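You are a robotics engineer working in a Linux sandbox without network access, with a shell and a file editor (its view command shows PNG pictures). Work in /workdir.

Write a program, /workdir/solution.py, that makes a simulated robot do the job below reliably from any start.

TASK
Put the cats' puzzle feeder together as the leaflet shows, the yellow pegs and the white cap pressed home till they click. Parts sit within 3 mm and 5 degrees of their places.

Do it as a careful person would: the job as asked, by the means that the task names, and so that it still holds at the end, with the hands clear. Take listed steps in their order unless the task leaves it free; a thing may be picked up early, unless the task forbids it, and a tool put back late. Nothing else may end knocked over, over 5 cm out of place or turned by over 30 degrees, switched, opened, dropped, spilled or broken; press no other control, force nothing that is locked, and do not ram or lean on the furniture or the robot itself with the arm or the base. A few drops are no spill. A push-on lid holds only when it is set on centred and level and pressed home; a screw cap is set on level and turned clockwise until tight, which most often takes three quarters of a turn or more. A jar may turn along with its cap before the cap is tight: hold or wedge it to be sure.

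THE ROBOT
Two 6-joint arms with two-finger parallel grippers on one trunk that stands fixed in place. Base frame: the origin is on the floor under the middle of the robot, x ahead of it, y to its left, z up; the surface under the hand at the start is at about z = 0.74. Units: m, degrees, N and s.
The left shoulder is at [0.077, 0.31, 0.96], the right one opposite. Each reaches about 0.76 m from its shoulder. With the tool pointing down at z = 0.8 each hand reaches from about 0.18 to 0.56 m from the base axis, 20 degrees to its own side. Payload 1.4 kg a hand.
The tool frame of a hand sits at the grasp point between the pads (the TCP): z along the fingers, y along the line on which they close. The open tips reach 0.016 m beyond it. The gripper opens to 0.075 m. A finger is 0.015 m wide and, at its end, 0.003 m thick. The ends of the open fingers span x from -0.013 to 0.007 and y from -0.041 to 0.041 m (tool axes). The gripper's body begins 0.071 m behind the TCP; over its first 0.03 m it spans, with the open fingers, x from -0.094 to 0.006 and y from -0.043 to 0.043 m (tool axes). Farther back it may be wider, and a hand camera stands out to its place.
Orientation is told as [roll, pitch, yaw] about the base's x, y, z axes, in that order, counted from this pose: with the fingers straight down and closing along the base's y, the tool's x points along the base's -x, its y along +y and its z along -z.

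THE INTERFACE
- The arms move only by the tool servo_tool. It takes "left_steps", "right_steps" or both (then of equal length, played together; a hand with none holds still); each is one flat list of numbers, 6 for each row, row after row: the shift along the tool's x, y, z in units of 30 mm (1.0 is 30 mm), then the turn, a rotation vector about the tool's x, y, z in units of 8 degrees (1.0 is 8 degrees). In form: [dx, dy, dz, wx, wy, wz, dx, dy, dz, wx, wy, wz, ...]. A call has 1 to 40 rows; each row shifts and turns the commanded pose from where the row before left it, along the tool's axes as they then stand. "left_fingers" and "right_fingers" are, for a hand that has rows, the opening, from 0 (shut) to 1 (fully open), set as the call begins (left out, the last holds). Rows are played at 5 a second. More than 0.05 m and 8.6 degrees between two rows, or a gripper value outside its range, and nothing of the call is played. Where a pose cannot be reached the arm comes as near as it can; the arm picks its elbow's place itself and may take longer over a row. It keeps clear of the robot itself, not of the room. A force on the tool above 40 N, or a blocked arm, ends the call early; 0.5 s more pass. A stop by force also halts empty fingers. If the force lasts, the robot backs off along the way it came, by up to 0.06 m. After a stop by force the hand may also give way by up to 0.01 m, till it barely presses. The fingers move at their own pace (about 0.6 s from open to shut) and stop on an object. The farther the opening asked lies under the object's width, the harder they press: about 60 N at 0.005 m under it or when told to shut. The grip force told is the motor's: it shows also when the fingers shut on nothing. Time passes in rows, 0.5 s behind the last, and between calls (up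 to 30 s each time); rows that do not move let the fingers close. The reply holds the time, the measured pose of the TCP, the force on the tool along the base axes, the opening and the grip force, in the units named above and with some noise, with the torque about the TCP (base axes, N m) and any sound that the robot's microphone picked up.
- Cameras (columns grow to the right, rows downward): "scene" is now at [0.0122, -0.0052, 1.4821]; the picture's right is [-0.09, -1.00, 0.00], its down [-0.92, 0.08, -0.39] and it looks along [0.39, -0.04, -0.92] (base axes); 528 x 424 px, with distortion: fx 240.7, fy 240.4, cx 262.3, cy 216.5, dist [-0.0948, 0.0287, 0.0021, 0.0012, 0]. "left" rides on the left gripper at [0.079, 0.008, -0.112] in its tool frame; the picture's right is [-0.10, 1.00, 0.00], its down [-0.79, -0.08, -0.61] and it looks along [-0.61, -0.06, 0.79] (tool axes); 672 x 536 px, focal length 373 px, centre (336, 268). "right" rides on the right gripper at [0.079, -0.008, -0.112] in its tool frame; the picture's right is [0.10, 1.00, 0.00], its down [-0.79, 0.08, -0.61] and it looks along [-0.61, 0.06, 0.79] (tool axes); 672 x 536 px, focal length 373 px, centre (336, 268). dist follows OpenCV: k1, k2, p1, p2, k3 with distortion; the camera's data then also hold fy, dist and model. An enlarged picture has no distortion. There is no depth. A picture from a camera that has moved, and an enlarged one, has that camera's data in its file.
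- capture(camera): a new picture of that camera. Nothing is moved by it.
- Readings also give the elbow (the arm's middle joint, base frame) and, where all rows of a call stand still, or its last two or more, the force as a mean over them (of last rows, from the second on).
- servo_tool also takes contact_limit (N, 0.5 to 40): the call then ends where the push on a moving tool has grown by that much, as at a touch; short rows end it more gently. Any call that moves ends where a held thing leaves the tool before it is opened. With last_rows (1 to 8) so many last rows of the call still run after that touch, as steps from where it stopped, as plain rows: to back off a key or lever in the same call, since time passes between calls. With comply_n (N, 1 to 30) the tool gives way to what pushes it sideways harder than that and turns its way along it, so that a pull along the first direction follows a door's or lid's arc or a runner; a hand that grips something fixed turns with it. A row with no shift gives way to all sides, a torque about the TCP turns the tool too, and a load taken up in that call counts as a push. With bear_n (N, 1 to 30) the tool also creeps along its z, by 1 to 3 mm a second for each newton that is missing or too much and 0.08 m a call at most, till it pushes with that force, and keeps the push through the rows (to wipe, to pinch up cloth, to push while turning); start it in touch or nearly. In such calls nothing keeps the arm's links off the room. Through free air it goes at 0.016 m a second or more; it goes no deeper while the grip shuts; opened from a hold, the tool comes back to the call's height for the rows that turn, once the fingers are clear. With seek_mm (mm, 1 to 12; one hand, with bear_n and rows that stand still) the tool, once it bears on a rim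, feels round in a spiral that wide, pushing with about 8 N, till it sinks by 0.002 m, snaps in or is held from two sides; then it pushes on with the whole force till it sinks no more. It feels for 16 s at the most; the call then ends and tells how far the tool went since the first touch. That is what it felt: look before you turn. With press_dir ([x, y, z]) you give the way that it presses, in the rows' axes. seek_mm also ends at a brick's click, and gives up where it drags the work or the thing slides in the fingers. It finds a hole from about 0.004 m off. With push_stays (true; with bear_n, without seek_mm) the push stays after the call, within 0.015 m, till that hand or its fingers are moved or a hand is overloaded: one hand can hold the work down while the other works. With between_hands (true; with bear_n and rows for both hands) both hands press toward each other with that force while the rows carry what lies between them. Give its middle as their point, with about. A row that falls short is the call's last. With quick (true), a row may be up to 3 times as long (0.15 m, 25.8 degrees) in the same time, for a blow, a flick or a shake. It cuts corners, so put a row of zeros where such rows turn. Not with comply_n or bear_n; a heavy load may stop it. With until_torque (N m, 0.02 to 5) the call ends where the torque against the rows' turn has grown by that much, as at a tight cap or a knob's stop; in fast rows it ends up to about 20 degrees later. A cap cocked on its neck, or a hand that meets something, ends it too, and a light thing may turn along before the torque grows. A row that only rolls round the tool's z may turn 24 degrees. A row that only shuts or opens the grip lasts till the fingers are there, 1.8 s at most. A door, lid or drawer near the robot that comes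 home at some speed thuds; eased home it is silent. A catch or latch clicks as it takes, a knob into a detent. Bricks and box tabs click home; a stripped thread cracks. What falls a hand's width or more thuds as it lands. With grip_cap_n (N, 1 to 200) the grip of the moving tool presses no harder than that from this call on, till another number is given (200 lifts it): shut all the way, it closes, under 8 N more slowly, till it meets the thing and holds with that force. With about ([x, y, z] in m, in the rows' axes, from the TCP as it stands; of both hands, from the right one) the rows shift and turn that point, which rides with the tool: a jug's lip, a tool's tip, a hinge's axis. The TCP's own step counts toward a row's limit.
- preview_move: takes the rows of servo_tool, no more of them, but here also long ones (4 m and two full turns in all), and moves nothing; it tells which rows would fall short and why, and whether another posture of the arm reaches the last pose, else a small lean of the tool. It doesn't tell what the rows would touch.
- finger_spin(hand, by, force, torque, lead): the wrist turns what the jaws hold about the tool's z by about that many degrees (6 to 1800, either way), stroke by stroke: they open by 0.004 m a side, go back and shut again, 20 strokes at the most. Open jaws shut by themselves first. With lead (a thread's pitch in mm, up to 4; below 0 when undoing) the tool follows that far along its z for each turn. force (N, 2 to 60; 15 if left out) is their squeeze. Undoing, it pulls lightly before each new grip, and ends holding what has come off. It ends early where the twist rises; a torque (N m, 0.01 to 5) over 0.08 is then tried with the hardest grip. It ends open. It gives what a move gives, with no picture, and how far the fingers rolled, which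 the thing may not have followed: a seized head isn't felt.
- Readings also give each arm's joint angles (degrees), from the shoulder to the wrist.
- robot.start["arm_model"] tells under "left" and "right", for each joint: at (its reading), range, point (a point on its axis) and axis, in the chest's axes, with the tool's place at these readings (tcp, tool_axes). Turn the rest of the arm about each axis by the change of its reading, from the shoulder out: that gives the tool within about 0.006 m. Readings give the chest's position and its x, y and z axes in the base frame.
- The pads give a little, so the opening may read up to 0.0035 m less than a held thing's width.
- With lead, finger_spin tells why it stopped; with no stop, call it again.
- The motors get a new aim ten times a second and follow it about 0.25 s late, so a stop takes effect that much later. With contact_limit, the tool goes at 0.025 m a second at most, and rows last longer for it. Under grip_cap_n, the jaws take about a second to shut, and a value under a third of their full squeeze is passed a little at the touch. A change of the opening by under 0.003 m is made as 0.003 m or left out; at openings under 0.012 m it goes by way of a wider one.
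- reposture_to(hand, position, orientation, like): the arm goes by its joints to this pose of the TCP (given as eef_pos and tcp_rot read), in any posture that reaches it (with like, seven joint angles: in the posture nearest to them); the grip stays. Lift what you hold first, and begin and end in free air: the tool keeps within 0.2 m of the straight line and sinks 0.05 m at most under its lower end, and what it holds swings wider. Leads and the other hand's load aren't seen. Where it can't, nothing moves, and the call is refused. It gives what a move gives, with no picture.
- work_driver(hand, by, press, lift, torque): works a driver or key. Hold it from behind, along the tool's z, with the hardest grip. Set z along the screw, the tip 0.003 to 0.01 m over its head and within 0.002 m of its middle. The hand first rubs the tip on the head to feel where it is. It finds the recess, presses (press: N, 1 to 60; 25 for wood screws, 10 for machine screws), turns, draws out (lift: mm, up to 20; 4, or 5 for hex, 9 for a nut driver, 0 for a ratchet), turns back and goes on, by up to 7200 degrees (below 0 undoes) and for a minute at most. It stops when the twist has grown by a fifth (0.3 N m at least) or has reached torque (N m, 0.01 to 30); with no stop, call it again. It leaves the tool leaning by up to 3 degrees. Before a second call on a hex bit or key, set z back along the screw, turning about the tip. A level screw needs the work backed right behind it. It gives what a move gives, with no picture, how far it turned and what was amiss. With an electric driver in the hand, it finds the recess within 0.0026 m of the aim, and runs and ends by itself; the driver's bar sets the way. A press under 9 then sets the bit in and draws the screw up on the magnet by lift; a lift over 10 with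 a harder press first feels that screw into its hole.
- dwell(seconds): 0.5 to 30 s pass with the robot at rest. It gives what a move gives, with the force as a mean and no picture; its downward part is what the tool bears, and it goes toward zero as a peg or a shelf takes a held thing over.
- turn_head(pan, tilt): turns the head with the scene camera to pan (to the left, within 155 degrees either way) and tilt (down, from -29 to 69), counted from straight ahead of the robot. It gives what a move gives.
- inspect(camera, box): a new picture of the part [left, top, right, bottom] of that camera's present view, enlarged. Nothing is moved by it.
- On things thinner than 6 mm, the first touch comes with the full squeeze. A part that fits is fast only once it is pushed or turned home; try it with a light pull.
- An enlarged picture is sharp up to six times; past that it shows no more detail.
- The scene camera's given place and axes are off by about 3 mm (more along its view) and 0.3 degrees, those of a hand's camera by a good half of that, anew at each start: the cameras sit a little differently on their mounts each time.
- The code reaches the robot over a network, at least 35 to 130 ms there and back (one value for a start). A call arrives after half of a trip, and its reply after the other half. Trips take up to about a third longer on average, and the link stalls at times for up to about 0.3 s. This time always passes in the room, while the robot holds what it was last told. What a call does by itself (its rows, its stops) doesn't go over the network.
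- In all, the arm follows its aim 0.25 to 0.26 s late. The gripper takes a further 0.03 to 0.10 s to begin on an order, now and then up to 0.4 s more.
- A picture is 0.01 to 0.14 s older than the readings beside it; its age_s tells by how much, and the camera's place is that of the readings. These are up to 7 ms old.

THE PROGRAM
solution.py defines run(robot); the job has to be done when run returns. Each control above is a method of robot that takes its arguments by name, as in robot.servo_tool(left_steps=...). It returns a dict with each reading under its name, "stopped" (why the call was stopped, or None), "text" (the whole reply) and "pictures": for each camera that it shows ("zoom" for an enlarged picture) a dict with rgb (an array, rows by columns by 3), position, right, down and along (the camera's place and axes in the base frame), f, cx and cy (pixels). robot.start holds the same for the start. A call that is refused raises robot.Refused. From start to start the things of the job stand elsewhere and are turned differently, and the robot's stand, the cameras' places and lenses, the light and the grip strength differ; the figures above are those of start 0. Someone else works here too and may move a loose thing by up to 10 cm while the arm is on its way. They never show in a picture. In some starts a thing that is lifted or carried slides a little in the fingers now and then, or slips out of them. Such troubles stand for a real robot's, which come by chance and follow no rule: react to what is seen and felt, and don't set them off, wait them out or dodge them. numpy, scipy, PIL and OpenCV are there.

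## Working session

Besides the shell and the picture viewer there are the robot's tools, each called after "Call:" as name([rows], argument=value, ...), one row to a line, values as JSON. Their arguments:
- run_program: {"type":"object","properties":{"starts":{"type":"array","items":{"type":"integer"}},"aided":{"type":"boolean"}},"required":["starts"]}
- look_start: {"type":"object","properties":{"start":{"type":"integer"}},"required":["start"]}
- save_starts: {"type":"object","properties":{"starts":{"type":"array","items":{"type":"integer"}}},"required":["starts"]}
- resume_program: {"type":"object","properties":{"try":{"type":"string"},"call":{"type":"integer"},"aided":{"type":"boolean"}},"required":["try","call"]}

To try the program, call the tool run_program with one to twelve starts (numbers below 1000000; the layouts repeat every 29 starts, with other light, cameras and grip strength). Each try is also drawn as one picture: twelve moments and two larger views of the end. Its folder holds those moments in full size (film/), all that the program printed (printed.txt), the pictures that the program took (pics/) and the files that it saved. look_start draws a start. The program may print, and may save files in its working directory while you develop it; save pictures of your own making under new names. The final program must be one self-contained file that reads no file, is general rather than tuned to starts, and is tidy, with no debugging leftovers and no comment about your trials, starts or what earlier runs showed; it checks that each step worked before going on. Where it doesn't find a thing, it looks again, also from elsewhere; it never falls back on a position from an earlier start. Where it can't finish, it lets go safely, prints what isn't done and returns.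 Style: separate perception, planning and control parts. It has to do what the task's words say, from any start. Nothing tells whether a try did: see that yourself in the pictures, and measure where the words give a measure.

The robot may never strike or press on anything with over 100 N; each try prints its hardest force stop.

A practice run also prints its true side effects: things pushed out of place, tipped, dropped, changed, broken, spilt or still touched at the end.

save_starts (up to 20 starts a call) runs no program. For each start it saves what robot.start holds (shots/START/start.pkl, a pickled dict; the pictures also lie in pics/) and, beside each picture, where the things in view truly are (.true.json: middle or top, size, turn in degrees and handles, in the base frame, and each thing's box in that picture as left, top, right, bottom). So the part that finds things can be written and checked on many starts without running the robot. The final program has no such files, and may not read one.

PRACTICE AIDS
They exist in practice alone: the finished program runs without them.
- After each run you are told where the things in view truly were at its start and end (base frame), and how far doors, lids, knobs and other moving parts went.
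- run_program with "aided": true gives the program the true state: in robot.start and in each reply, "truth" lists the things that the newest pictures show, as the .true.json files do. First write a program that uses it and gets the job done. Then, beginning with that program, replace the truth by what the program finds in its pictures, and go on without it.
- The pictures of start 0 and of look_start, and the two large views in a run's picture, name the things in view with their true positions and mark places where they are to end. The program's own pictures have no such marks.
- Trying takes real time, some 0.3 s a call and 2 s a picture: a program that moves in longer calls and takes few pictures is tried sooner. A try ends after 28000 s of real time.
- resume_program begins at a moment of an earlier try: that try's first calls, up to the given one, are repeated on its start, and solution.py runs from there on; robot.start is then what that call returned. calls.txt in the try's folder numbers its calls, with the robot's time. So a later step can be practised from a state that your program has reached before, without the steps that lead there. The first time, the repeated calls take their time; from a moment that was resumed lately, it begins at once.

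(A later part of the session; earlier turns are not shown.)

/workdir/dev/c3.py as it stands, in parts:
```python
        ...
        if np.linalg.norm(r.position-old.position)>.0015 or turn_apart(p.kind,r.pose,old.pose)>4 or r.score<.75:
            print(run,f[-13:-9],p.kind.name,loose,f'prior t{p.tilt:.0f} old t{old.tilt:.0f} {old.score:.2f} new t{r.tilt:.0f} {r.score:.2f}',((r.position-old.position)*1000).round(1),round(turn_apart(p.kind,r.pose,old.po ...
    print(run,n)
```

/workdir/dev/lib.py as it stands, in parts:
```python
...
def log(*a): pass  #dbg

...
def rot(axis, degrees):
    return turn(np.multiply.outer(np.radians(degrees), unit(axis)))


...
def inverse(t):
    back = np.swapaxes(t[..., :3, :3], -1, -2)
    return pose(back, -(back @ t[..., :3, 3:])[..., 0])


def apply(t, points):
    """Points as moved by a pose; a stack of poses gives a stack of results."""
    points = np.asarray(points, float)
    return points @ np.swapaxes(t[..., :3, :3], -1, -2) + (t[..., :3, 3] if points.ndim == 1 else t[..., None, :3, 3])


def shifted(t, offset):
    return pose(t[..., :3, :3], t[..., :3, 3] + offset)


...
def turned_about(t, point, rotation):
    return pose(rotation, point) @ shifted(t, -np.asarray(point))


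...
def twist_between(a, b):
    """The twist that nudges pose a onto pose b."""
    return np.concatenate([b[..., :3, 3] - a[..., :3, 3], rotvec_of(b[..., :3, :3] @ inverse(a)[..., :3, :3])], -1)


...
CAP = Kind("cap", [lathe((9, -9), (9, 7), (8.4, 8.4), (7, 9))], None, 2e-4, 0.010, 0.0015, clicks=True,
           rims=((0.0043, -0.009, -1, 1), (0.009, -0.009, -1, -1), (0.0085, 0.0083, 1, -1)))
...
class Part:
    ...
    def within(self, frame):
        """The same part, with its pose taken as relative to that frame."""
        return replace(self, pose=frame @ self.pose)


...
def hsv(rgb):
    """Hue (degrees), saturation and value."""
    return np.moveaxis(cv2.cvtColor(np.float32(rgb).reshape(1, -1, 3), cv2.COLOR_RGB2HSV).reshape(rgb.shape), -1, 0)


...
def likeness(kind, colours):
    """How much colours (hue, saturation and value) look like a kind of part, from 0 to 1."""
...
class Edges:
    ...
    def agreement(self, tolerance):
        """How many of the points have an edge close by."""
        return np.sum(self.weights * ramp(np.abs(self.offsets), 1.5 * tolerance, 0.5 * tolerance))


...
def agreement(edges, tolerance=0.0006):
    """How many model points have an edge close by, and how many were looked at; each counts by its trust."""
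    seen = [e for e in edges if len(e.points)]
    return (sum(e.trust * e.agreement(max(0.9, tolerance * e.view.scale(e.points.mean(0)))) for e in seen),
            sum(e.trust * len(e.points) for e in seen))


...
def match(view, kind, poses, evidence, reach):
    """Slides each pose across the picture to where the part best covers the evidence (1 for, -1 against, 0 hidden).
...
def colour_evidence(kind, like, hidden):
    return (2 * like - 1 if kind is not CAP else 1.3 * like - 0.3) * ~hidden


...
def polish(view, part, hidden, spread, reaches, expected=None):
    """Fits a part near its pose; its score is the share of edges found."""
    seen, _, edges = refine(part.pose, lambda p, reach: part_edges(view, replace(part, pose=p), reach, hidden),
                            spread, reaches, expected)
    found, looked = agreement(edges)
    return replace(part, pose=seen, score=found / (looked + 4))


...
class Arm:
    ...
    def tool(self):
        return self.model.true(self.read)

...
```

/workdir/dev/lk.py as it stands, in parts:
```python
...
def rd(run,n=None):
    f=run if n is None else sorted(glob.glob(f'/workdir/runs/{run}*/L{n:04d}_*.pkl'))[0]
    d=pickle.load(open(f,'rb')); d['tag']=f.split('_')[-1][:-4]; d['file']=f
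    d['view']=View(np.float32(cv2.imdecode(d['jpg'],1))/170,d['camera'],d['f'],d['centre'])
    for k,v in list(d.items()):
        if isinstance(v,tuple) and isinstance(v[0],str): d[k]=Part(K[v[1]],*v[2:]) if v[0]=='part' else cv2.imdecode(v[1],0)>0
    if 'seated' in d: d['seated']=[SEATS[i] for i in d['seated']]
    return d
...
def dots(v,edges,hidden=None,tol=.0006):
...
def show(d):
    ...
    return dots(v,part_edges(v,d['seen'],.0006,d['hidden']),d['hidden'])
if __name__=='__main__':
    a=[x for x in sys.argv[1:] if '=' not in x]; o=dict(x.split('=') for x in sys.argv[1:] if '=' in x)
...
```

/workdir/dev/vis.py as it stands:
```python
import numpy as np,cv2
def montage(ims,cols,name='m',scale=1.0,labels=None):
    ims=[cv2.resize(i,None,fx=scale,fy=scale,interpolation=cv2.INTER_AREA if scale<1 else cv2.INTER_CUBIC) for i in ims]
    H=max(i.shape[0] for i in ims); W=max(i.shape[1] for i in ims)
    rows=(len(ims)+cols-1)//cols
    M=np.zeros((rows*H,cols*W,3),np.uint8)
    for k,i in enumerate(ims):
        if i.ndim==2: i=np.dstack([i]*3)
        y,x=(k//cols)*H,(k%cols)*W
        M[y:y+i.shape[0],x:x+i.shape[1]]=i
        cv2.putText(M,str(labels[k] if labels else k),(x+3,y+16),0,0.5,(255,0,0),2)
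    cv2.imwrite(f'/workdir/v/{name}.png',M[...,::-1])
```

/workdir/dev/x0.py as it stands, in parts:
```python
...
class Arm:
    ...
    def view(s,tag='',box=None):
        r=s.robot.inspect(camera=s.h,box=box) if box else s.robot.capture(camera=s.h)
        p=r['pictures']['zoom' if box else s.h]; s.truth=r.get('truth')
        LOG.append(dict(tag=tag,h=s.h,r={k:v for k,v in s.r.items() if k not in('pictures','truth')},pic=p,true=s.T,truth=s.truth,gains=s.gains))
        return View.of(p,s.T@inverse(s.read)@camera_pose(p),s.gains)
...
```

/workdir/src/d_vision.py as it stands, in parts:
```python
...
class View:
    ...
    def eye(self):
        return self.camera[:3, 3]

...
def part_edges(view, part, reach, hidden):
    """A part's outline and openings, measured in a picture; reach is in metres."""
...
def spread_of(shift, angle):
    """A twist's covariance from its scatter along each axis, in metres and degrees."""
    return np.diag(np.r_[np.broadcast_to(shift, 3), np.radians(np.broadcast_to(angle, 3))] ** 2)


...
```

```bash
cd /workdir && for f in runs/045_start*/log.txt; do awk -v f=${f:14:4} '/PICK/{s=substr($11,1,1); r=$12} /  learn /{gsub(/[\[\]]/,""); o[s]=o[s] sprintf(" %s%s(%d,%d,%d|%d)",$3=="True"?"":"x",substr(r,4),$4,$5,$6,$NF)} END{print f,"L",o["l"]; print f,"R",o["r"]}' $f; done | cut -c1-250; grep "  learn" runs/045_start2100/log.txt | sed -n '1p;7,9p'; echo; n=$(grep -m1 "doesn't go in" runs/045_start2108/log.txt | cut -d' ' -f1); awk -v n=$n '$1>=n-112 && $1<=n+1' runs/045_start2108/log.txt | grep -E "PICK|ONWARD|landed|held|depth|SETBACK" | cut -c1-150 | head -60
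```

```text
2091 L  55(0,1,-2|0) 47(-1,1,-1|0) 40(0,1,-2|0) 29(0,1,-3|0) 45(-1,1,0|0) 55(0,0,-1|0)
2091 R  56(-4,11,-14|14) x56(12,-3,5|13) 44(3,2,-1|1) 34(0,0,-4|1) 51(4,-1,3|2) 51(2,1,3|1) 44(2,0,-1|0) x23(-1,1,0|0)
2096 L  56(-2,2,-3|1) 45(-2,0,-1|0) 31(-1,0,0|0) 42(0,0,-1|0) 48(0,1,-2|0) 28(0,0,-2|0) 58(0,-1,-1|0)
2096 R  56(-1,-5,-2|1) 40(-3,-2,-1|1) 54(0,-4,-4|3) 57(2,-1,-4|2) 51(-4,0,1|1) 47(0,0,-1|0) 38(-2,-1,0|0)
2100 L  55(-1,-5,-3|1) 39(-2,0,-1|0) 51(0,-1,-2|0) 32(-1,-1,-1|0) 27(0,0,-2|0) 49(0,0,-2|0) 43(0,0,-2|0)
2100 R  51(-1,-11,1|5) 27(-3,0,2|0) 51(9,-4,-2|8) 38(-3,-2,1|1) 53(2,-8,-2|5) 61(4,-1,-2|1) 27(-2,0,-2|0) 42(-2,-3,0|0) x30(-2,-3,2|1)
2101 L  48(0,1,0|0) 33(0,0,-1|0) 55(2,0,0|0) 50(2,2,-1|0) 22(1,1,-1|0) 56(1,1,0|0) 51(0,-3,0|1)
2101 R  x56(6,9,0|3) 38(4,6,0|3) 39(2,6,1|3) 54(2,4,1|1) 60(7,4,-5|7) 46(1,3,-3|1) 37(0,1,-1|0)
2102 L  57(3,-2,-1|1) 27(43,30,-2|117) 32(0,0,-1|0) 21(0,0,0|0) 55(2,0,-1|0) 27(0,0,0|0) 38(1,0,-1|0) 41(0,0,0|0) 50(1,0,-1|0)
2102 R  55(0,1,-3|0) 35(-4,1,0|1) 35(0,0,-1|0) 31(-1,0,-3|1) 46(0,0,-1|0) 54(-2,2,0|0) 31(0,0,-1|0) 45(0,0,0|0) x30(0,0,0|0)
2108 L  47(-1,0,-1|0) 55(-1,0,-4|1) 21(-1,0,-1|0) 51(1,0,-3|1) 40(0,-1,-1|0) 57(0,0,-3|0) 25(0,-1,-5|2)
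2108 R  55(0,-1,-1|0) 32(0,1,-3|1) 46(1,-2,-2|1) 54(1,-2,-3|1) 59(0,0,0|0) 31(1,-1,-3|1) 45(-1,0,0|0) 36(-1,0,0|0)
63   learn True [-1.0 -5.7 -3.7] sigma [5.3 5.4 3.8] chi 1.96
279   learn True [0.5 -0.0 -2.8] sigma [3.7 3.7 3.4] chi 0.69
317   learn True [-1.1 -11.2 1.6] sigma [4.6 5.0 4.1] chi 5.17
342   learn True [-3.2 -0.6 2.2] sigma [4.3 4.4 3.9] chi 0.99

503   held peg [-0.6 -0.0 0.1 | 0.2 -1.8 0.0] score 0.84
504 landed peg foot-entry [1.3 -1.0 -5.3] miss [-2.2 0.8 0.0] tilt 2.03
509   held peg [-0.4 -0.0 -0.2 | 0.1 0.2 0.3] score 0.81
509   depth 4.12
512   held peg [1.1 0.1 -0.2 | -0.1 1.6 -0.0] score 0.76
515   held peg [-0.2 -0.0 0.2 | 0.0 0.5 0.1] score 0.77
520   held peg [-0.6 -0.1 0.0 | 0.1 -2.0 -0.1] score 0.85
521 landed peg foot-entry [-0.5 0.0 -5.1] miss [-3.8 1.7 0.0] tilt 1.37
526   held peg [-0.0 -0.0 0.1 | 0.1 -0.5 0.0] score 0.82
526   depth 3.91
529   held peg [0.8 0.0 -0.3 | -0.2 2.5 0.2] score 0.76
532   held peg [-0.1 0.0 0.2 | 0.0 0.1 0.1] score 0.78
537   held peg [-0.6 -0.1 -0.1 | 0.1 -1.8 -0.0] score 0.84
538 landed peg foot-entry [0.4 -0.0 -5.2] miss [-3.1 1.7 0.0] tilt 1.66
543   held peg [-0.0 0.0 0.1 | 0.1 -1.1 -0.1] score 0.80
543   depth 4.28
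546   held peg [0.8 0.1 -0.5 | -0.2 3.2 0.1] score 0.80
549   held peg [-0.2 -0.0 0.1 | 0.0 0.3 0.0] score 0.79
554   held peg [-0.5 -0.1 0.0 | 0.1 -2.2 0.1] score 0.84
555 landed peg foot-entry [-0.1 -0.1 -5.1] miss [-3.6 1.7 0.0] tilt 1.94
560   held peg [-0.0 0.0 -0.1 | -0.0 0.3 0.0] score 0.82
560   depth 3.87
563   held peg [1.0 0.1 -0.1 | -0.0 0.8 -0.1] score 0.74
566   held peg [-0.2 0.0 -0.2 | -0.0 0.7 0.1] score 0.78
571   held peg [-0.6 -0.1 0.1 | 0.1 -2.0 -0.0] score 0.85
572 landed peg foot-entry [1.2 0.3 -5.2] miss [-2.3 2.0 0.0] tilt 1.61
577   held peg [-0.1 -0.0 -0.0 | -0.0 0.2 -0.0] score 0.83
577   depth 4.91
580   held peg [0.8 0.1 -0.3 | -0.1 1.8 0.1] score 0.78
583   held peg [-0.0 0.0 0.0 | 0.0 0.1 0.1] score 0.77
588   held peg [-0.6 -0.1 0.1 | 0.2 -2.9 -0.2] score 0.81
589 landed peg foot-entry [-0.5 -0.3 -5.0] miss [-3.9 1.4 0.0] tilt 3.06
594   held peg [-0.2 0.0 -0.1 | 0.1 0.4 -0.1] score 0.83
594   depth 3.85
597   held peg [0.8 0.0 -0.3 | -0.3 2.4 0.2] score 0.78
600   held peg [-0.2 -0.0 0.2 | 0.0 0.4 0.0] score 0.80
605   held peg [-0.5 -0.0 0.1 | 0.1 -2.5 -0.0] score 0.82
606 landed peg foot-entry [-0.4 0.5 -5.1] miss [-3.8 2.2 0.0] tilt 1.76
611   held peg [0.0 -0.0 0.2 | -0.0 -0.7 0.1] score 0.82
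611   depth 3.76
612 SETBACK the peg doesn't go in
```

```bash
cd /workdir && for f in runs/04[0-5]_start*/log.txt; do awk '/ landed /{k=$3} /  depth /{d=$3; p=1} /  after /{ if(p){print k, int(d), $3}; p=0} /  held /{ if(p){print k, int(d), "skipped"}; p=0}' $f; done | sort -k1,1 -k2,2n | uniq -c | tr '\n' ';'; echo; grep -n -m1 "PICK tunnel" runs/045_start2091/log.txt | cut -d: -f1 | xargs -I{} awk 'NR>={} && NR<{}+16' runs/045_start2091/log.txt | cut -c1-150
```

```text
      1 cap -3 skipped;      4 cap 1 skipped;      5 cap 2 skipped;      2 cap 3 skipped;      2 cap 4 False;      1 cap 4 True;      1 cap 6 True;      1 cap 7 True;     10 cap 8 True;      1 cap 9 True;      1 cap 10 True;      9 peg 0 skipped;      7 peg 1 skipped;      2 peg 2 skipped;      7 peg 3 skipped;      5 peg 4 skipped;      1 peg 5 False;      1 peg 6 False;      2 peg 8 True;     44 peg 9 True;     48 peg 10 True;     11 peg 11 True;      1 peg 12 True;
286 PICK tunnel [615.4 -417.4 773.3] t 11.07 merit -0.21 right r0.56 tilt33 spin18 lean22 m17 el55 (0, 0, -3, 9, 0, 0, 8, 30, 0) w53+14 scoop0
289   part tunnel [-4.7 11.3 -14.2] turn 3.16 score 0.91
289   learn True [-4.7 11.3 -14.2] sigma [5.1 5.3 4.3] chi 14.70
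291   check tunnel [-4.4 -1.4 5.3] turn 3.38 score 0.28
291 SETBACK the tunnel has moved
292   let go z 57.20
293     go r [-2.2 1.9 -12.9 | 0.4 1.4 0.2] w 75.10
303 SURVEY real 534 cpu 69 sim 330 [409.2 15.3] -48.52 seated 6 loose 7 trays 4
303 PICK tunnel [614.2 -416.7 774.6] t 10.84 merit -0.94 right r0.56 tilt33 spin18 lean22 m17 el56 (0, 0, -3, 9, 0, 0, 8, 30, 0) w53+14 scoop0
306   part tunnel [12.5 -3.9 5.4] turn 1.25 score 0.77
306   learn False [12.5 -3.9 5.4] sigma [3.8 3.9 3.7] chi 13.57
308   check tunnel [-0.1 0.4 -1.6] turn 0.28 score 0.82
309     go r [-0.5 -1.3 1.2 | 0.0 -0.3 -0.1] w 67.00
310     go r [0.4 -0.0 -0.6 | 0.0 0.1 -0.1] w 67.00
310   reached r [0.3 0.3 -2.5 | -0.2 -1.1 0.3] along 2.55
311   grip 52.40
```

```bash
cd /workdir && awk '$1>=470 && $1<=521' runs/045_start2108/log.txt | grep -v "    go " | cut -c1-140 | head -60; awk '$1>=612 && $1<=690' runs/045_start2108/log.txt | grep -E "held|PICK|ONW|landed|depth|after" | cut -c1-140;  python3 dev/lk.py 045_start2108 498 503 509 045_start2091 289 291 306 c=3 s=.75 2>&1 | tail -2
```

```text
470   let go z 119.49
474   held peg [5.8 -0.1 2.9 | 0.1 5.4 -0.2] score 0.70
478   held peg [0.3 -0.0 -1.3 | -0.2 0.8 0.1] score 0.78
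479   board [0.6 0.8 -0.8 | 0.1 -0.0 0.0] share 0.78
481   held peg [-0.1 -0.0 0.2 | 0.0 0.2 0.0] score 0.78
482   board [-0.3 -0.5 0.3 | 0.0 0.0 0.0] share 0.75
485   press 4 3 False z 79.98
486   held peg [-0.5 -0.0 0.2 | 0.2 -2.4 0.1] score 0.82
487   board [-0.5 -0.3 0.2 | -0.2 -0.0 0.1] share 0.75
487 landed peg foot-entry [2.2 -1.0 -5.4] miss [-1.3 0.8 0.0] tilt 2.07
488   ff 11.67 False [-0.7 1.8 -2.0 | -0.0 0.3 -0.2] [-3, 2, 13]
489   ff 16.67 False [-1.8 1.1 -2.6 | -0.1 0.2 -0.2] [1, 0, 20]
490   ff 20.00 False [-1.9 2.0 -3.4 | 0.0 0.5 -0.1] [0, -2, 23]
491   eased z 81.32
491   after False [0.9 1.3 1.0 | -0.2 -0.1 -0.1] [3, -2, 0] r 0.42
492   held peg [0.0 0.0 0.1 | 0.1 -0.1 -0.0] score 0.83
492   depth 4.37
495   held peg [0.7 0.0 -0.6 | -0.2 2.5 0.1] score 0.78
496   board [-0.2 -0.5 -0.7 | 0.2 0.0 -0.3] share 0.81
498   held peg [-0.0 -0.0 0.4 | 0.1 -0.2 -0.1] score 0.79
499   board [-0.1 0.3 0.4 | 0.1 0.0 0.1] share 0.75
502   press 4 3 False z 79.65
503   held peg [-0.6 -0.0 0.1 | 0.2 -1.8 0.0] score 0.84
504   board [-0.9 -0.1 0.1 | -0.2 -0.0 -0.0] share 0.75
504 landed peg foot-entry [1.3 -1.0 -5.3] miss [-2.2 0.8 0.0] tilt 2.03
505   ff 11.67 False [-0.5 1.8 -1.8 | -0.2 -0.1 0.2] [0, 0, 14]
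506   ff 16.67 False [-1.1 1.0 -2.5 | 0.1 0.3 0.1] [-1, 1, 20]
507   ff 20.00 False [-2.1 0.8 -2.9 | 0.1 0.2 0.1] [-1, 2, 22]
508   eased z 80.47
508   after False [2.1 -0.4 0.9 | -0.4 -0.6 0.4] [2, -1, 0] r 0.42
509   held peg [-0.4 -0.0 -0.2 | 0.1 0.2 0.3] score 0.81
509   depth 4.12
512   held peg [1.1 0.1 -0.2 | -0.1 1.6 -0.0] score 0.76
513   board [1.7 0.9 0.1 | 0.2 -0.0 0.1] share 0.76
515   held peg [-0.2 -0.0 0.2 | 0.0 0.5 0.1] score 0.77
516   board [-0.9 -0.3 -0.4 | 0.1 0.1 -0.0] share 0.77
519   press 4 3 False z 78.61
520   held peg [-0.6 -0.1 0.0 | 0.1 -2.0 -0.1] score 0.85
521   board [-0.0 0.2 0.5 | -0.2 -0.0 0.1] share 0.75
521 landed peg foot-entry [-0.5 0.0 -5.1] miss [-3.8 1.7 0.0] tilt 1.37
623   held peg [0.2 -0.0 -0.7 | -0.1 -1.2 -0.2] score 0.80
640 PICK peg [317.6 276.3 747.8] t 90.06 merit -0.01 left r0.25 tilt5 spin5 lean0 m40 el135 (0, 0, -9, 0, 9, 0, 10, 95, 0) w16+14 scoop0
650   held peg [-0.3 -0.2 -0.7 | -0.0 0.9 -0.7] score 0.90
650 ONWARD Handover -1.52 left r0.37 tilt57 spin-23 lean-33 m30 el145 right r0.37 tilt58 spin57 lean54 m34 el125
655   held peg [-0.2 -0.0 0.2 | 0.1 -0.2 0.1] score 0.90
667   held peg [2.0 0.1 -0.6 | 0.1 -0.4 0.1] score 0.92
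669   held peg [-0.7 0.0 1.5 | -0.0 0.7 0.1] score 0.93
672   held peg [-0.2 0.0 0.3 | -0.1 0.3 -0.1] score 0.93
677   held peg [-0.1 0.0 0.3 | 0.0 0.3 -0.1] score 0.92
678 landed peg foot-entry [1.0 0.5 -4.0] miss [-2.1 -1.0 0.0] tilt 0.60
682   after False [-0.2 -0.7 -5.9 | -0.8 -0.5 -0.3] [-1, -1, 1] r 0.49
683   held peg [-0.1 0.0 0.2 | -0.0 0.2 -0.0] score 0.91
683   depth 9.46
685     ! ['heard: snap', 'stopped in row 3 (right hand): the force on the tool passed its limit at 40 N (the readings are from after the st
685 SETBACK the right arm was stopped: stopped in row 3 (right hand): the force on the tool passed its limit at 40 N (the readings are from 
686   after True [0.2 -1.3 -4.0 | -0.1 -0.3 0.1] [1, -1, 0] r 0.49
```

View /workdir/v/m.png

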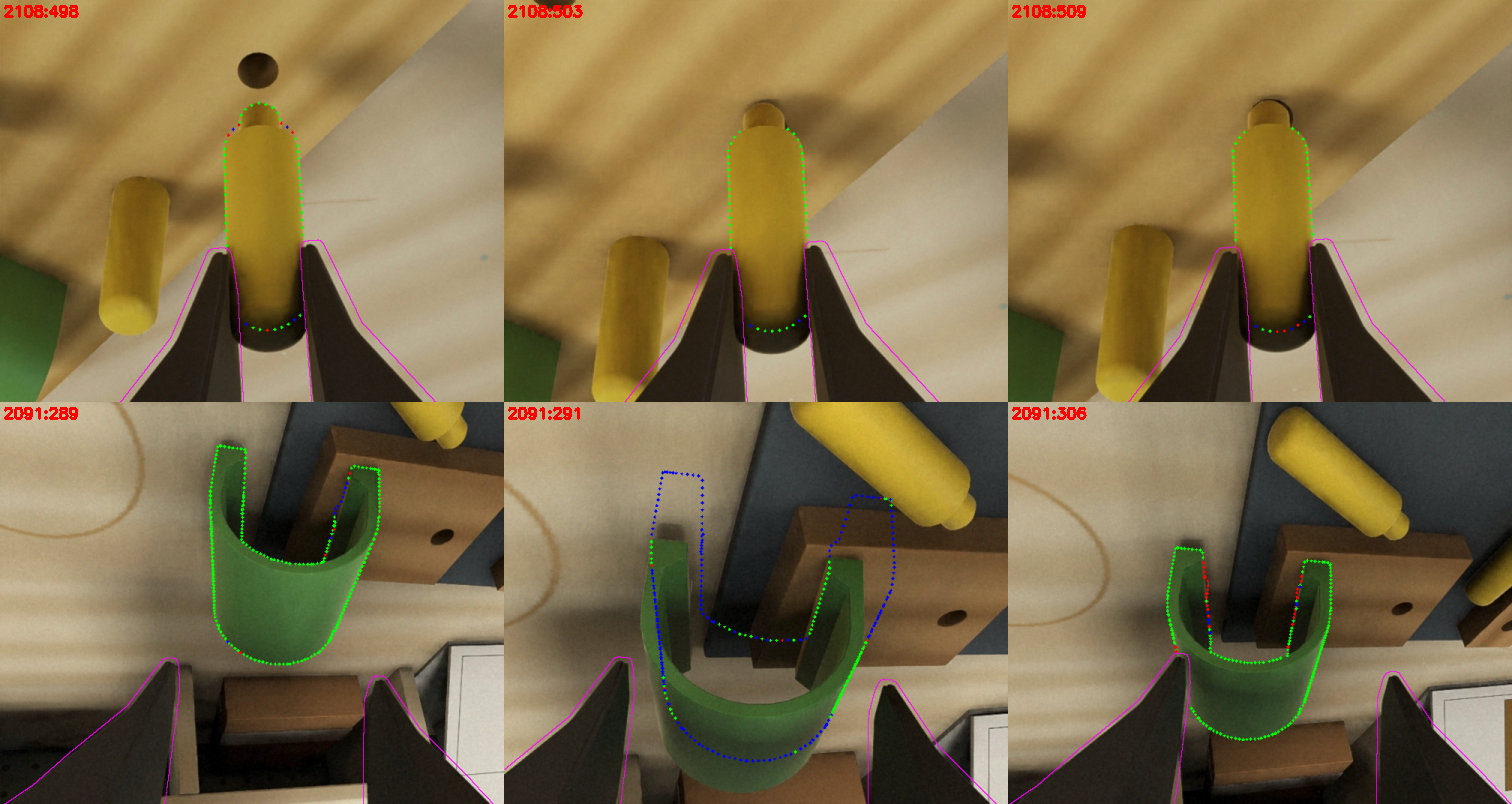

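```bash
cd /workdir && sed -n '/^def likeness/,/^def silhouette/p' src/d_vision.py | head -60; sed -n '/^def outline_strength/,/^def part_edges/p' src/d_vision.py; sed -n '/^def find_edges/,/^def [a-z]/p' src/d_vision.py | head -40
```

```text
def likeness(kind, colours):
    """How much colours (hue, saturation and value) look like a kind of part, from 0 to 1."""
    hue, saturation, value = colours
    if kind.colour is None:
        return ramp(saturation, 0.23, 0.13) * ramp(value, 0.42, 0.52)
    middle, tolerance, least = kind.colour
    like = hue_near(hue, middle, tolerance) * ramp(saturation, least - 0.08, least + 0.08)
    if kind is CUP:  # its glossy wall mirrors the wood
        like = np.maximum(like, hue_near(hue, 150, 35) * ramp(saturation, 0.16, 0.26) * ramp(hue, 100, 150))
    if kind is LID:  # in yellow light it takes the rack's hue, and stays stronger
        like = np.maximum(like, hue_near(hue, 27, 6) * ramp(saturation, 0.62, 0.70))
    if kind is PEG:  # in the shade it turns toward orange, and stays stronger than any wood
        like = np.maximum(like, hue_near(hue, 43, 9) * ramp(saturation, 0.68, 0.76))
    return like * ramp(value, 0.03, 0.07)


@dataclass
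class Edges:
    """Points on a model's edges, their normals in a picture, and how far off the picture's edges were found."""
    view: View
    points: np.ndarray
    normals: np.ndarray
    offsets: np.ndarray
    weights: np.ndarray
    outer: np.ndarray  # which of them bound the thing against its background
    trust: float = 1.0  # how much they count in a fit

    def jacobian(self, origin):
        """The change of the points' places along their normals for a twist about the origin."""
        x, y, z = self.view.local(self.points).T
        nx, ny = self.normals.T
        g = (self.view.f / z)[:, None] * np.c_[nx, ny, -(nx * x + ny * y) / z] @ self.view.camera[:3, :3].T
        return np.c_[g, np.cross(self.points - origin, g)]

    def agreement(self, tolerance):
        """How many of the points have an edge close by."""
        return np.sum(self.weights * ramp(np.abs(self.offsets), 1.5 * tolerance, 0.5 * tolerance))


def silhouette(view, pieces, spacing):
def outline_strength(kind):
    """Rates edges, and the higher where they have the kind's colour within and another without."""
    def strength(profiles):
        like = likeness(kind, hsv(profiles))
        within = np.maximum(beside(like, -2), beside(like, -3))
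        without = np.minimum(beside(like, 2), beside(like, 3))
        if kind is CAP:  # its sides take on the colour of what it stands on
            return contrast(profiles, 0.7) / 0.025 * (0.6 + 0.4 * within) * (1 - 0.5 * without)
        return contrast(profiles, 0.35) / 0.04 * (0.3 + 0.7 * within) * (1 - 0.9 * without)
    return strength


def hollow_strength(profiles):
    """Rates edges that are darker within."""
    brightness = profiles.mean(2)
    return slope(brightness) / (brightness.mean(1, keepdims=True) + 0.02) / 0.05


def board_rim_strength(profiles):
    """Rates edges that have the board's top within, and its shaded side or something paler without."""
    hue, saturation, _ = hsv(profiles)
    wood = beside(hue_near(hue, 39, 9) * ramp(saturation, 0.36, 0.46), -2.5)
    return contrast(profiles) / 0.06 * wood * np.maximum(ramp(-slope(saturation), 0.005, 0.03),
                                                         ramp(-hollow_strength(profiles), 0.7, 1.5))


def part_edges(view, part, reach, hidden):
def find_edges(view, points, normals, reach, hidden, strength, outer=False):
    """Searches along each normal for the best edge; strength rates the places on the colour profiles."""
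    reach = max(reach, 1.5)
    pixels = view.project(points)
    clear = view.local(points)[:, 2] > 0.03
    for along in (-3, 0, 3):
        clear &= ~view.lookup(hidden, pixels + along * normals)
    points, normals, pixels = points[clear], normals[clear], pixels[clear]
    if not len(points):
        return Edges(view, points, normals, np.zeros(0), np.zeros(0), np.zeros(0, bool))
    steps = np.arange(-np.ceil(reach / STRIDE) - 7, np.ceil(reach / STRIDE) + 8) * STRIDE
    places = pixels[:, None] + steps[:, None] * normals[:, None]
    tangents = np.c_[-normals[:, 1], normals[:, 0]][:, None]
    profiles = sum(view.colours(places + side * tangents) for side in (-1, 0, 1)) / 3
    rating = strength(profiles) * ~view.lookup(hidden, places)
    best = 6 + np.argmax((rating * (1 - 0.4 * (steps / (reach + 1)) ** 2))[:, 6:-6], 1)
    rows = np.arange(len(best))
    for _ in range(2):
        best = np.clip(best + np.sign(rating[rows, best + 1] - rating[rows, best - 1]).astype(int)
                       * (np.maximum(rating[rows, best + 1], rating[rows, best - 1]) > rating[rows, best]),
                       5, len(steps) - 6)
    before, peak, after = (rating[rows, best + k] for k in (-1, 0, 1))
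    fine = np.clip((after - before) / np.maximum(2 * (2 * peak - before - after), 1e-9), -1, 1)
    weights = ramp(peak, 0.3, 1.0) * (peak >= np.maximum(before, after))
    return Edges(view, points, normals, steps[best] + fine * STRIDE, weights, np.full(len(points), outer))


def slope(profiles):
```

```bash
cd /workdir && sed -n 286,292p runs/045_start2091/calls.txt; sed -n 303,307p runs/045_start2091/calls.txt; ls runs/045_start2091/pics | head -5; ls runs/045_start2091/pics | wc -l; cd dev; python3 - <<'E'
from lk import *
for n in (289,291,306,308):
    d=rd('045_start2091',n); print(n,(d['camera'][:3,3]*1000).round(1),d['camera'][:3,2].round(3))
E
```

```text
286 307.9 s inspect
287 317.4 s servo_tool
288 318.3 s servo_tool
289 318.4 s inspect
290 319.6 s servo_tool
291 319.6 s inspect
292 320.9 s servo_tool
303 330.9 s inspect
304 342.1 s servo_tool
305 342.9 s servo_tool
306 342.9 s inspect
307 345.5 s servo_tool
000_left.json
000_left.png
000_right.json
000_right.png
000_scene.json
634
289 [ 486.7 -458.   873. ] [ 0.895  0.275 -0.352]
291 [ 488.3 -457.1  853.9] [ 0.899  0.26  -0.353]
306 [ 479.9 -455.2  872.6] [ 0.89   0.273 -0.364]
308 [ 499.2 -463.7  862.3] [ 0.909  0.253 -0.331]
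```

```bash
cd /workdir && sed -n '/^def contrast/,/^def outline/p;/^def refine/,$p' src/d_vision.py | head -70; cd dev; python3 - <<'E'
from lk import *
ims=[]
d=rd('045_start2108',474); v=d['view']; tool=d['tool']; held=replace(d['held'],shaded=True); hid=d['hidden']; slack=d['slack']
frame=np.kron(np.eye(2),tool[:3,:3]); spread=frame@spread_of((0.002*slack,0.0005,0.002*slack),(1,4*slack,1.5))@frame.T
part=held.within(tool); print(np.round(held.position*1000,1))
ims.append(dots(v,part_edges(v,part,.0006,hid),hid))
s=polish(v,part,hid,spread,(0.004,0.003,0.002,0.001,0.0006)); print(s.score,np.round(twist_between(held.pose,s.within(inverse(tool)).pose)*[1000,1000,1000,57,57,57],1))
ims.append(dots(v,part_edges(v,s,.0006,hid),hid))
ims.append(show(d))
montage(ims,3,scale=.75)
E
```

```text
def contrast(profiles, shading=1.0):
    """How fast the colour changes along the profiles; changes of brightness alone count by the given share."""
    change = slope(np.log(profiles + 0.05))
    brightness = change.mean(2)
    return np.hypot(1.5 * np.linalg.norm(change - brightness[..., None], axis=2), 1.7 * shading * brightness)


def outline_strength(kind):
def refine(start, measure, spread, reaches, expected=None):
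    """Fits a pose to edges.

    measure(pose, reach) gives a list of Edges; spread is the covariance of the twist by which the pose may differ
    from the expected one. Returns the pose, its covariance, and the last edges.
    """
    current, expected = start, start if expected is None else expected
    prior = np.zeros((7, 7))
    prior[:6, :6], prior[6, 6] = np.linalg.inv(spread), 1 / 0.35 ** 2  # the last unknown: outlines that seem too fat
    information = prior
    for reach in reaches:
        found = [e for e in measure(current, reach) if len(e.points)]
        if not found:
            break
        jacobian = np.vstack([np.c_[e.jacobian(current[:3, 3]), e.outer] for e in found])
        offsets = np.concatenate([e.offsets for e in found])
        weights = np.concatenate([e.weights * e.trust for e in found])
        width = np.concatenate([np.full(len(e.points), max(0.6, 0.35 * reach * e.view.scale(e.points.mean(0))))
                                for e in found])
        weights = weights / (0.7 * width) ** 2 / max(1.0, weights.sum() / 40)
        pull = prior @ np.r_[twist_between(current, expected), 0]
        step = np.zeros(7)
        for softness in (4, 2, 1, 1):
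            robust = weights / (1 + ((offsets - jacobian @ step) / (softness * width)) ** 2) ** 2
            information = prior + jacobian.T @ (robust[:, None] * jacobian)
            step = np.linalg.solve(information, pull + jacobian.T @ (robust * offsets))
        current = nudged(current, step[:6])
    return current, np.linalg.inv(information)[:6, :6], measure(current, reaches[-1])


def spread_of(shift, angle):
    """A twist's covariance from its scatter along each axis, in metres and degrees."""
    return np.diag(np.r_[np.broadcast_to(shift, 3), np.radians(np.broadcast_to(angle, 3))] ** 2)


def agreement(edges, tolerance=0.0006):
    """How many model points have an edge close by, and how many were looked at; each counts by its trust."""
    seen = [e for e in edges if len(e.points)]
    return (sum(e.trust * e.agreement(max(0.9, tolerance * e.view.scale(e.points.mean(0)))) for e in seen),
            sum(e.trust * len(e.points) for e in seen))


[ 2.6 -0.  27.8]
0.6494591014117741 [ 3.1 -0.2 -1.  -0.2 14.4  0.5]
```

View /workdir/v/m.png

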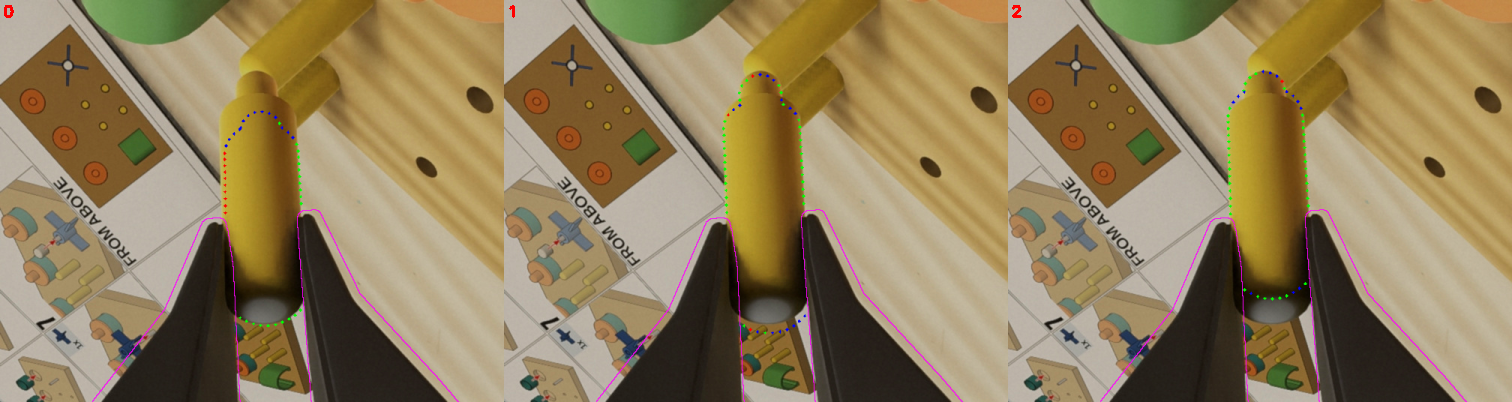

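```bash
cd /workdir/dev && cat > hb.py <<'E'
from lk import *
from multiprocessing import Pool
import re
def variant(view, tool, held, hidden, slack, top=4, dark=0.0, thr=0.7, gain=.1):
    frame = np.kron(np.eye(2), tool[:3, :3])
    spread = frame @ spread_of((0.002 * slack, 0.0005, 0.002 * slack), (1, 4 * slack, 1.5)) @ frame.T
    part, reaches = held.within(tool), (0.004, 0.003, 0.002, 0.001, 0.0006)
    def support(candidate):
        return agreement(part_edges(view, candidate, 0.0006, hidden))[0]
    seen = polish(view, part, hidden, spread, reaches[2 * (slack < 1 or held.kind is CAP):])
    if seen.score < thr:
        swung = [turned_about(part.pose, apply(tool, 0.008 * Z), rot(tool[:3, 1], a)) for a in range(-40, 41, 10)]
        c=hsv(view.rgb)
        evidence = colour_evidence(held.kind, likeness(held.kind, c), hidden|(c[2]<dark))
        for start in [part.pose] + [start for _, start in match(view, held.kind, swung, evidence, 0.015)[:top]]:
            slid = shifted(start, -tool[:3, 1] * ((start - part.pose)[:3, 3] @ tool[:3, 1]))
            other = polish(view, replace(part, pose=slid), hidden, spread, reaches)
            if other.score > seen.score + gain and support(other) > support(seen):
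                seen = other
    return seen.within(inverse(tool))
def one(f):
    d=rd(f); held=replace(d['held'],shaded=True); a=(d['view'],d['tool'],held,d['hidden'],d['slack'])
    rs=[variant(*a),variant(*a,4,.2,.82,.07),variant(*a,9,.2,.82,.07)]
    tw=lambda r: np.round(twist_between(rs[0].pose,r.pose)[[0,2,4]]*[1000,1000,57]).astype(int).tolist()
    return f[14:27]+' '+f[-13:-9]+f' sl{d["slack"]} sunk{held.sunk*1000:.0f} '+' | '.join(f'{r.score:.2f}'+(str(tw(r)) if i else '') for i,r in enumerate(rs)), max(r.score for r in rs)-rs[0].score
if __name__=='__main__':
    fs=[];n=0
    for l in sorted(glob.glob('/workdir/runs/04[0-5]_start*/log.txt')):
        for line in open(l):
            m=re.match(r'(\d+)   held peg .* score ([\d.]+)',line)
            if m:
                n+=1
                if float(m[2])<.82: fs.append(l[:-7]+f'L{int(m[1]):04d}_held.pkl')
    print(n,len(fs)); k=0
    with Pool(2) as p:
        for o,g in p.imap(one,fs):
            if g>.02:
                k+=1
                if k<60: print(o,flush=True)
    print(k)
E
time OMP_NUM_THREADS=1 python3 hb.py
```

```text
1605 107
040_start23/L 0516 sl1.5 sunk-1000 0.77 | 0.91[-2, -3, 8] | 0.91[-2, -3, 8]
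040_start23/L 0534 sl0.5 sunk4 0.82 | 0.91[-1, -1, 6] | 0.91[-1, -1, 6]
042_start2014 0515 sl1.5 sunk-1000 0.72 | 0.91[2, 3, 12] | 0.91[2, 3, 12]
042_start2014 0519 sl1 sunk-1000 0.72 | 0.89[2, 3, 14] | 0.89[2, 3, 14]
042_start2025 0374 sl1.5 sunk-1000 0.76 | 0.87[3, 4, -14] | 0.87[3, 4, -14]
042_start2027 0424 sl1 sunk-53 0.80 | 0.80[0, 0, 0] | 0.91[-1, -2, 6]
043_start2033 0536 sl1.5 sunk-1000 0.78 | 0.93[-1, -4, 7] | 0.93[-1, -4, 7]
043_start2040 0442 sl1 sunk-1000 0.72 | 0.89[1, 1, 6] | 0.89[1, 1, 6]
043_start2043 0669 sl1.5 sunk-1000 0.79 | 0.88[-2, -2, 7] | 0.88[-2, -2, 7]
043_start2045 0474 sl1 sunk-53 0.78 | 0.93[-1, -3, 6] | 0.93[-1, -3, 6]
043_start2045 0477 sl0.5 sunk-17 0.74 | 0.93[-1, -3, 7] | 0.93[-1, -3, 7]
043_start2045 0482 sl0.5 sunk4 0.79 | 0.89[0, -3, 11] | 0.89[0, -3, 11]
043_start2045 0488 sl0.5 sunk2 0.77 | 0.92[-1, -3, 12] | 0.92[-1, -3, 12]
044_start2059 0494 sl1.5 sunk-1000 0.73 | 0.82[1, 5, 10] | 0.82[1, 5, 10]
044_start2060 0442 sl1.5 sunk-1000 0.78 | 0.91[-1, -3, 6] | 0.91[-1, -3, 6]
044_start2063 0530 sl1.5 sunk-1000 0.73 | 0.89[2, 0, -6] | 0.89[2, 0, -6]
045_start2108 0474 sl1.5 sunk-1000 0.65 | 0.72[2, 4, -11] | 0.72[2, 4, -11]
045_start2108 0478 sl1 sunk-50 0.80 | 0.93[-1, -3, 6] | 0.93[-1, -3, 6]
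045_start2108 0481 sl0.5 sunk-18 0.76 | 0.91[-1, -4, 5] | 0.91[-1, -4, 5]
045_start2108 0495 sl1 sunk-52 0.82 | 0.93[-1, -3, 6] | 0.93[-1, -3, 6]
045_start2108 0498 sl0.5 sunk-18 0.79 | 0.93[-1, -4, 6] | 0.93[-1, -4, 6]
045_start2108 0512 sl1 sunk-52 0.79 | 0.93[-1, -3, 7] | 0.93[-1, -3, 7]
045_start2108 0515 sl0.5 sunk-19 0.80 | 0.93[-1, -4, 6] | 0.93[-1, -4, 6]
045_start2108 0529 sl1 sunk-54 0.76 | 0.93[-1, -3, 7] | 0.93[-1, -3, 7]
045_start2108 0532 sl0.5 sunk-16 0.80 | 0.93[-1, -4, 7] | 0.93[-1, -4, 7]
045_start2108 0546 sl1 sunk-55 0.81 | 0.93[-1, -3, 6] | 0.93[-1, -3, 6]
045_start2108 0549 sl0.5 sunk-17 0.80 | 0.93[-1, -4, 5] | 0.93[-1, -4, 5]
045_start2108 0563 sl1 sunk-55 0.78 | 0.93[-1, -2, 6] | 0.93[-1, -2, 6]
045_start2108 0566 sl0.5 sunk-19 0.80 | 0.93[-1, -3, 6] | 0.93[-1, -3, 6]
045_start2108 0580 sl1 sunk-55 0.78 | 0.93[-1, -3, 6] | 0.93[-1, -3, 6]
045_start2108 0583 sl0.5 sunk-21 0.78 | 0.93[-1, -4, 6] | 0.93[-1, -4, 6]
045_start2108 0597 sl1 sunk-60 0.81 | 0.93[-2, -3, 7] | 0.93[-2, -3, 7]
045_start2108 0600 sl0.5 sunk-17 0.78 | 0.93[-1, -4, 7] | 0.93[-1, -4, 7]
045_start2108 0623 sl1.5 sunk4 0.81 | 0.92[-1, -3, 10] | 0.92[-1, -3, 10]
34
real	0m16.610s
user	0m29.169s
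sys	0m0.568s
```

```bash
cd /workdir && wc -l src/*.py
```

```text
   121 src/a_geometry.py
   109 src/b_robot.py
   184 src/c_things.py
   345 src/d_vision.py
   478 src/e_finding.py
   207 src/f_hands.py
   647 src/g_planning.py
   679 src/h_control.py
  2770 total
```

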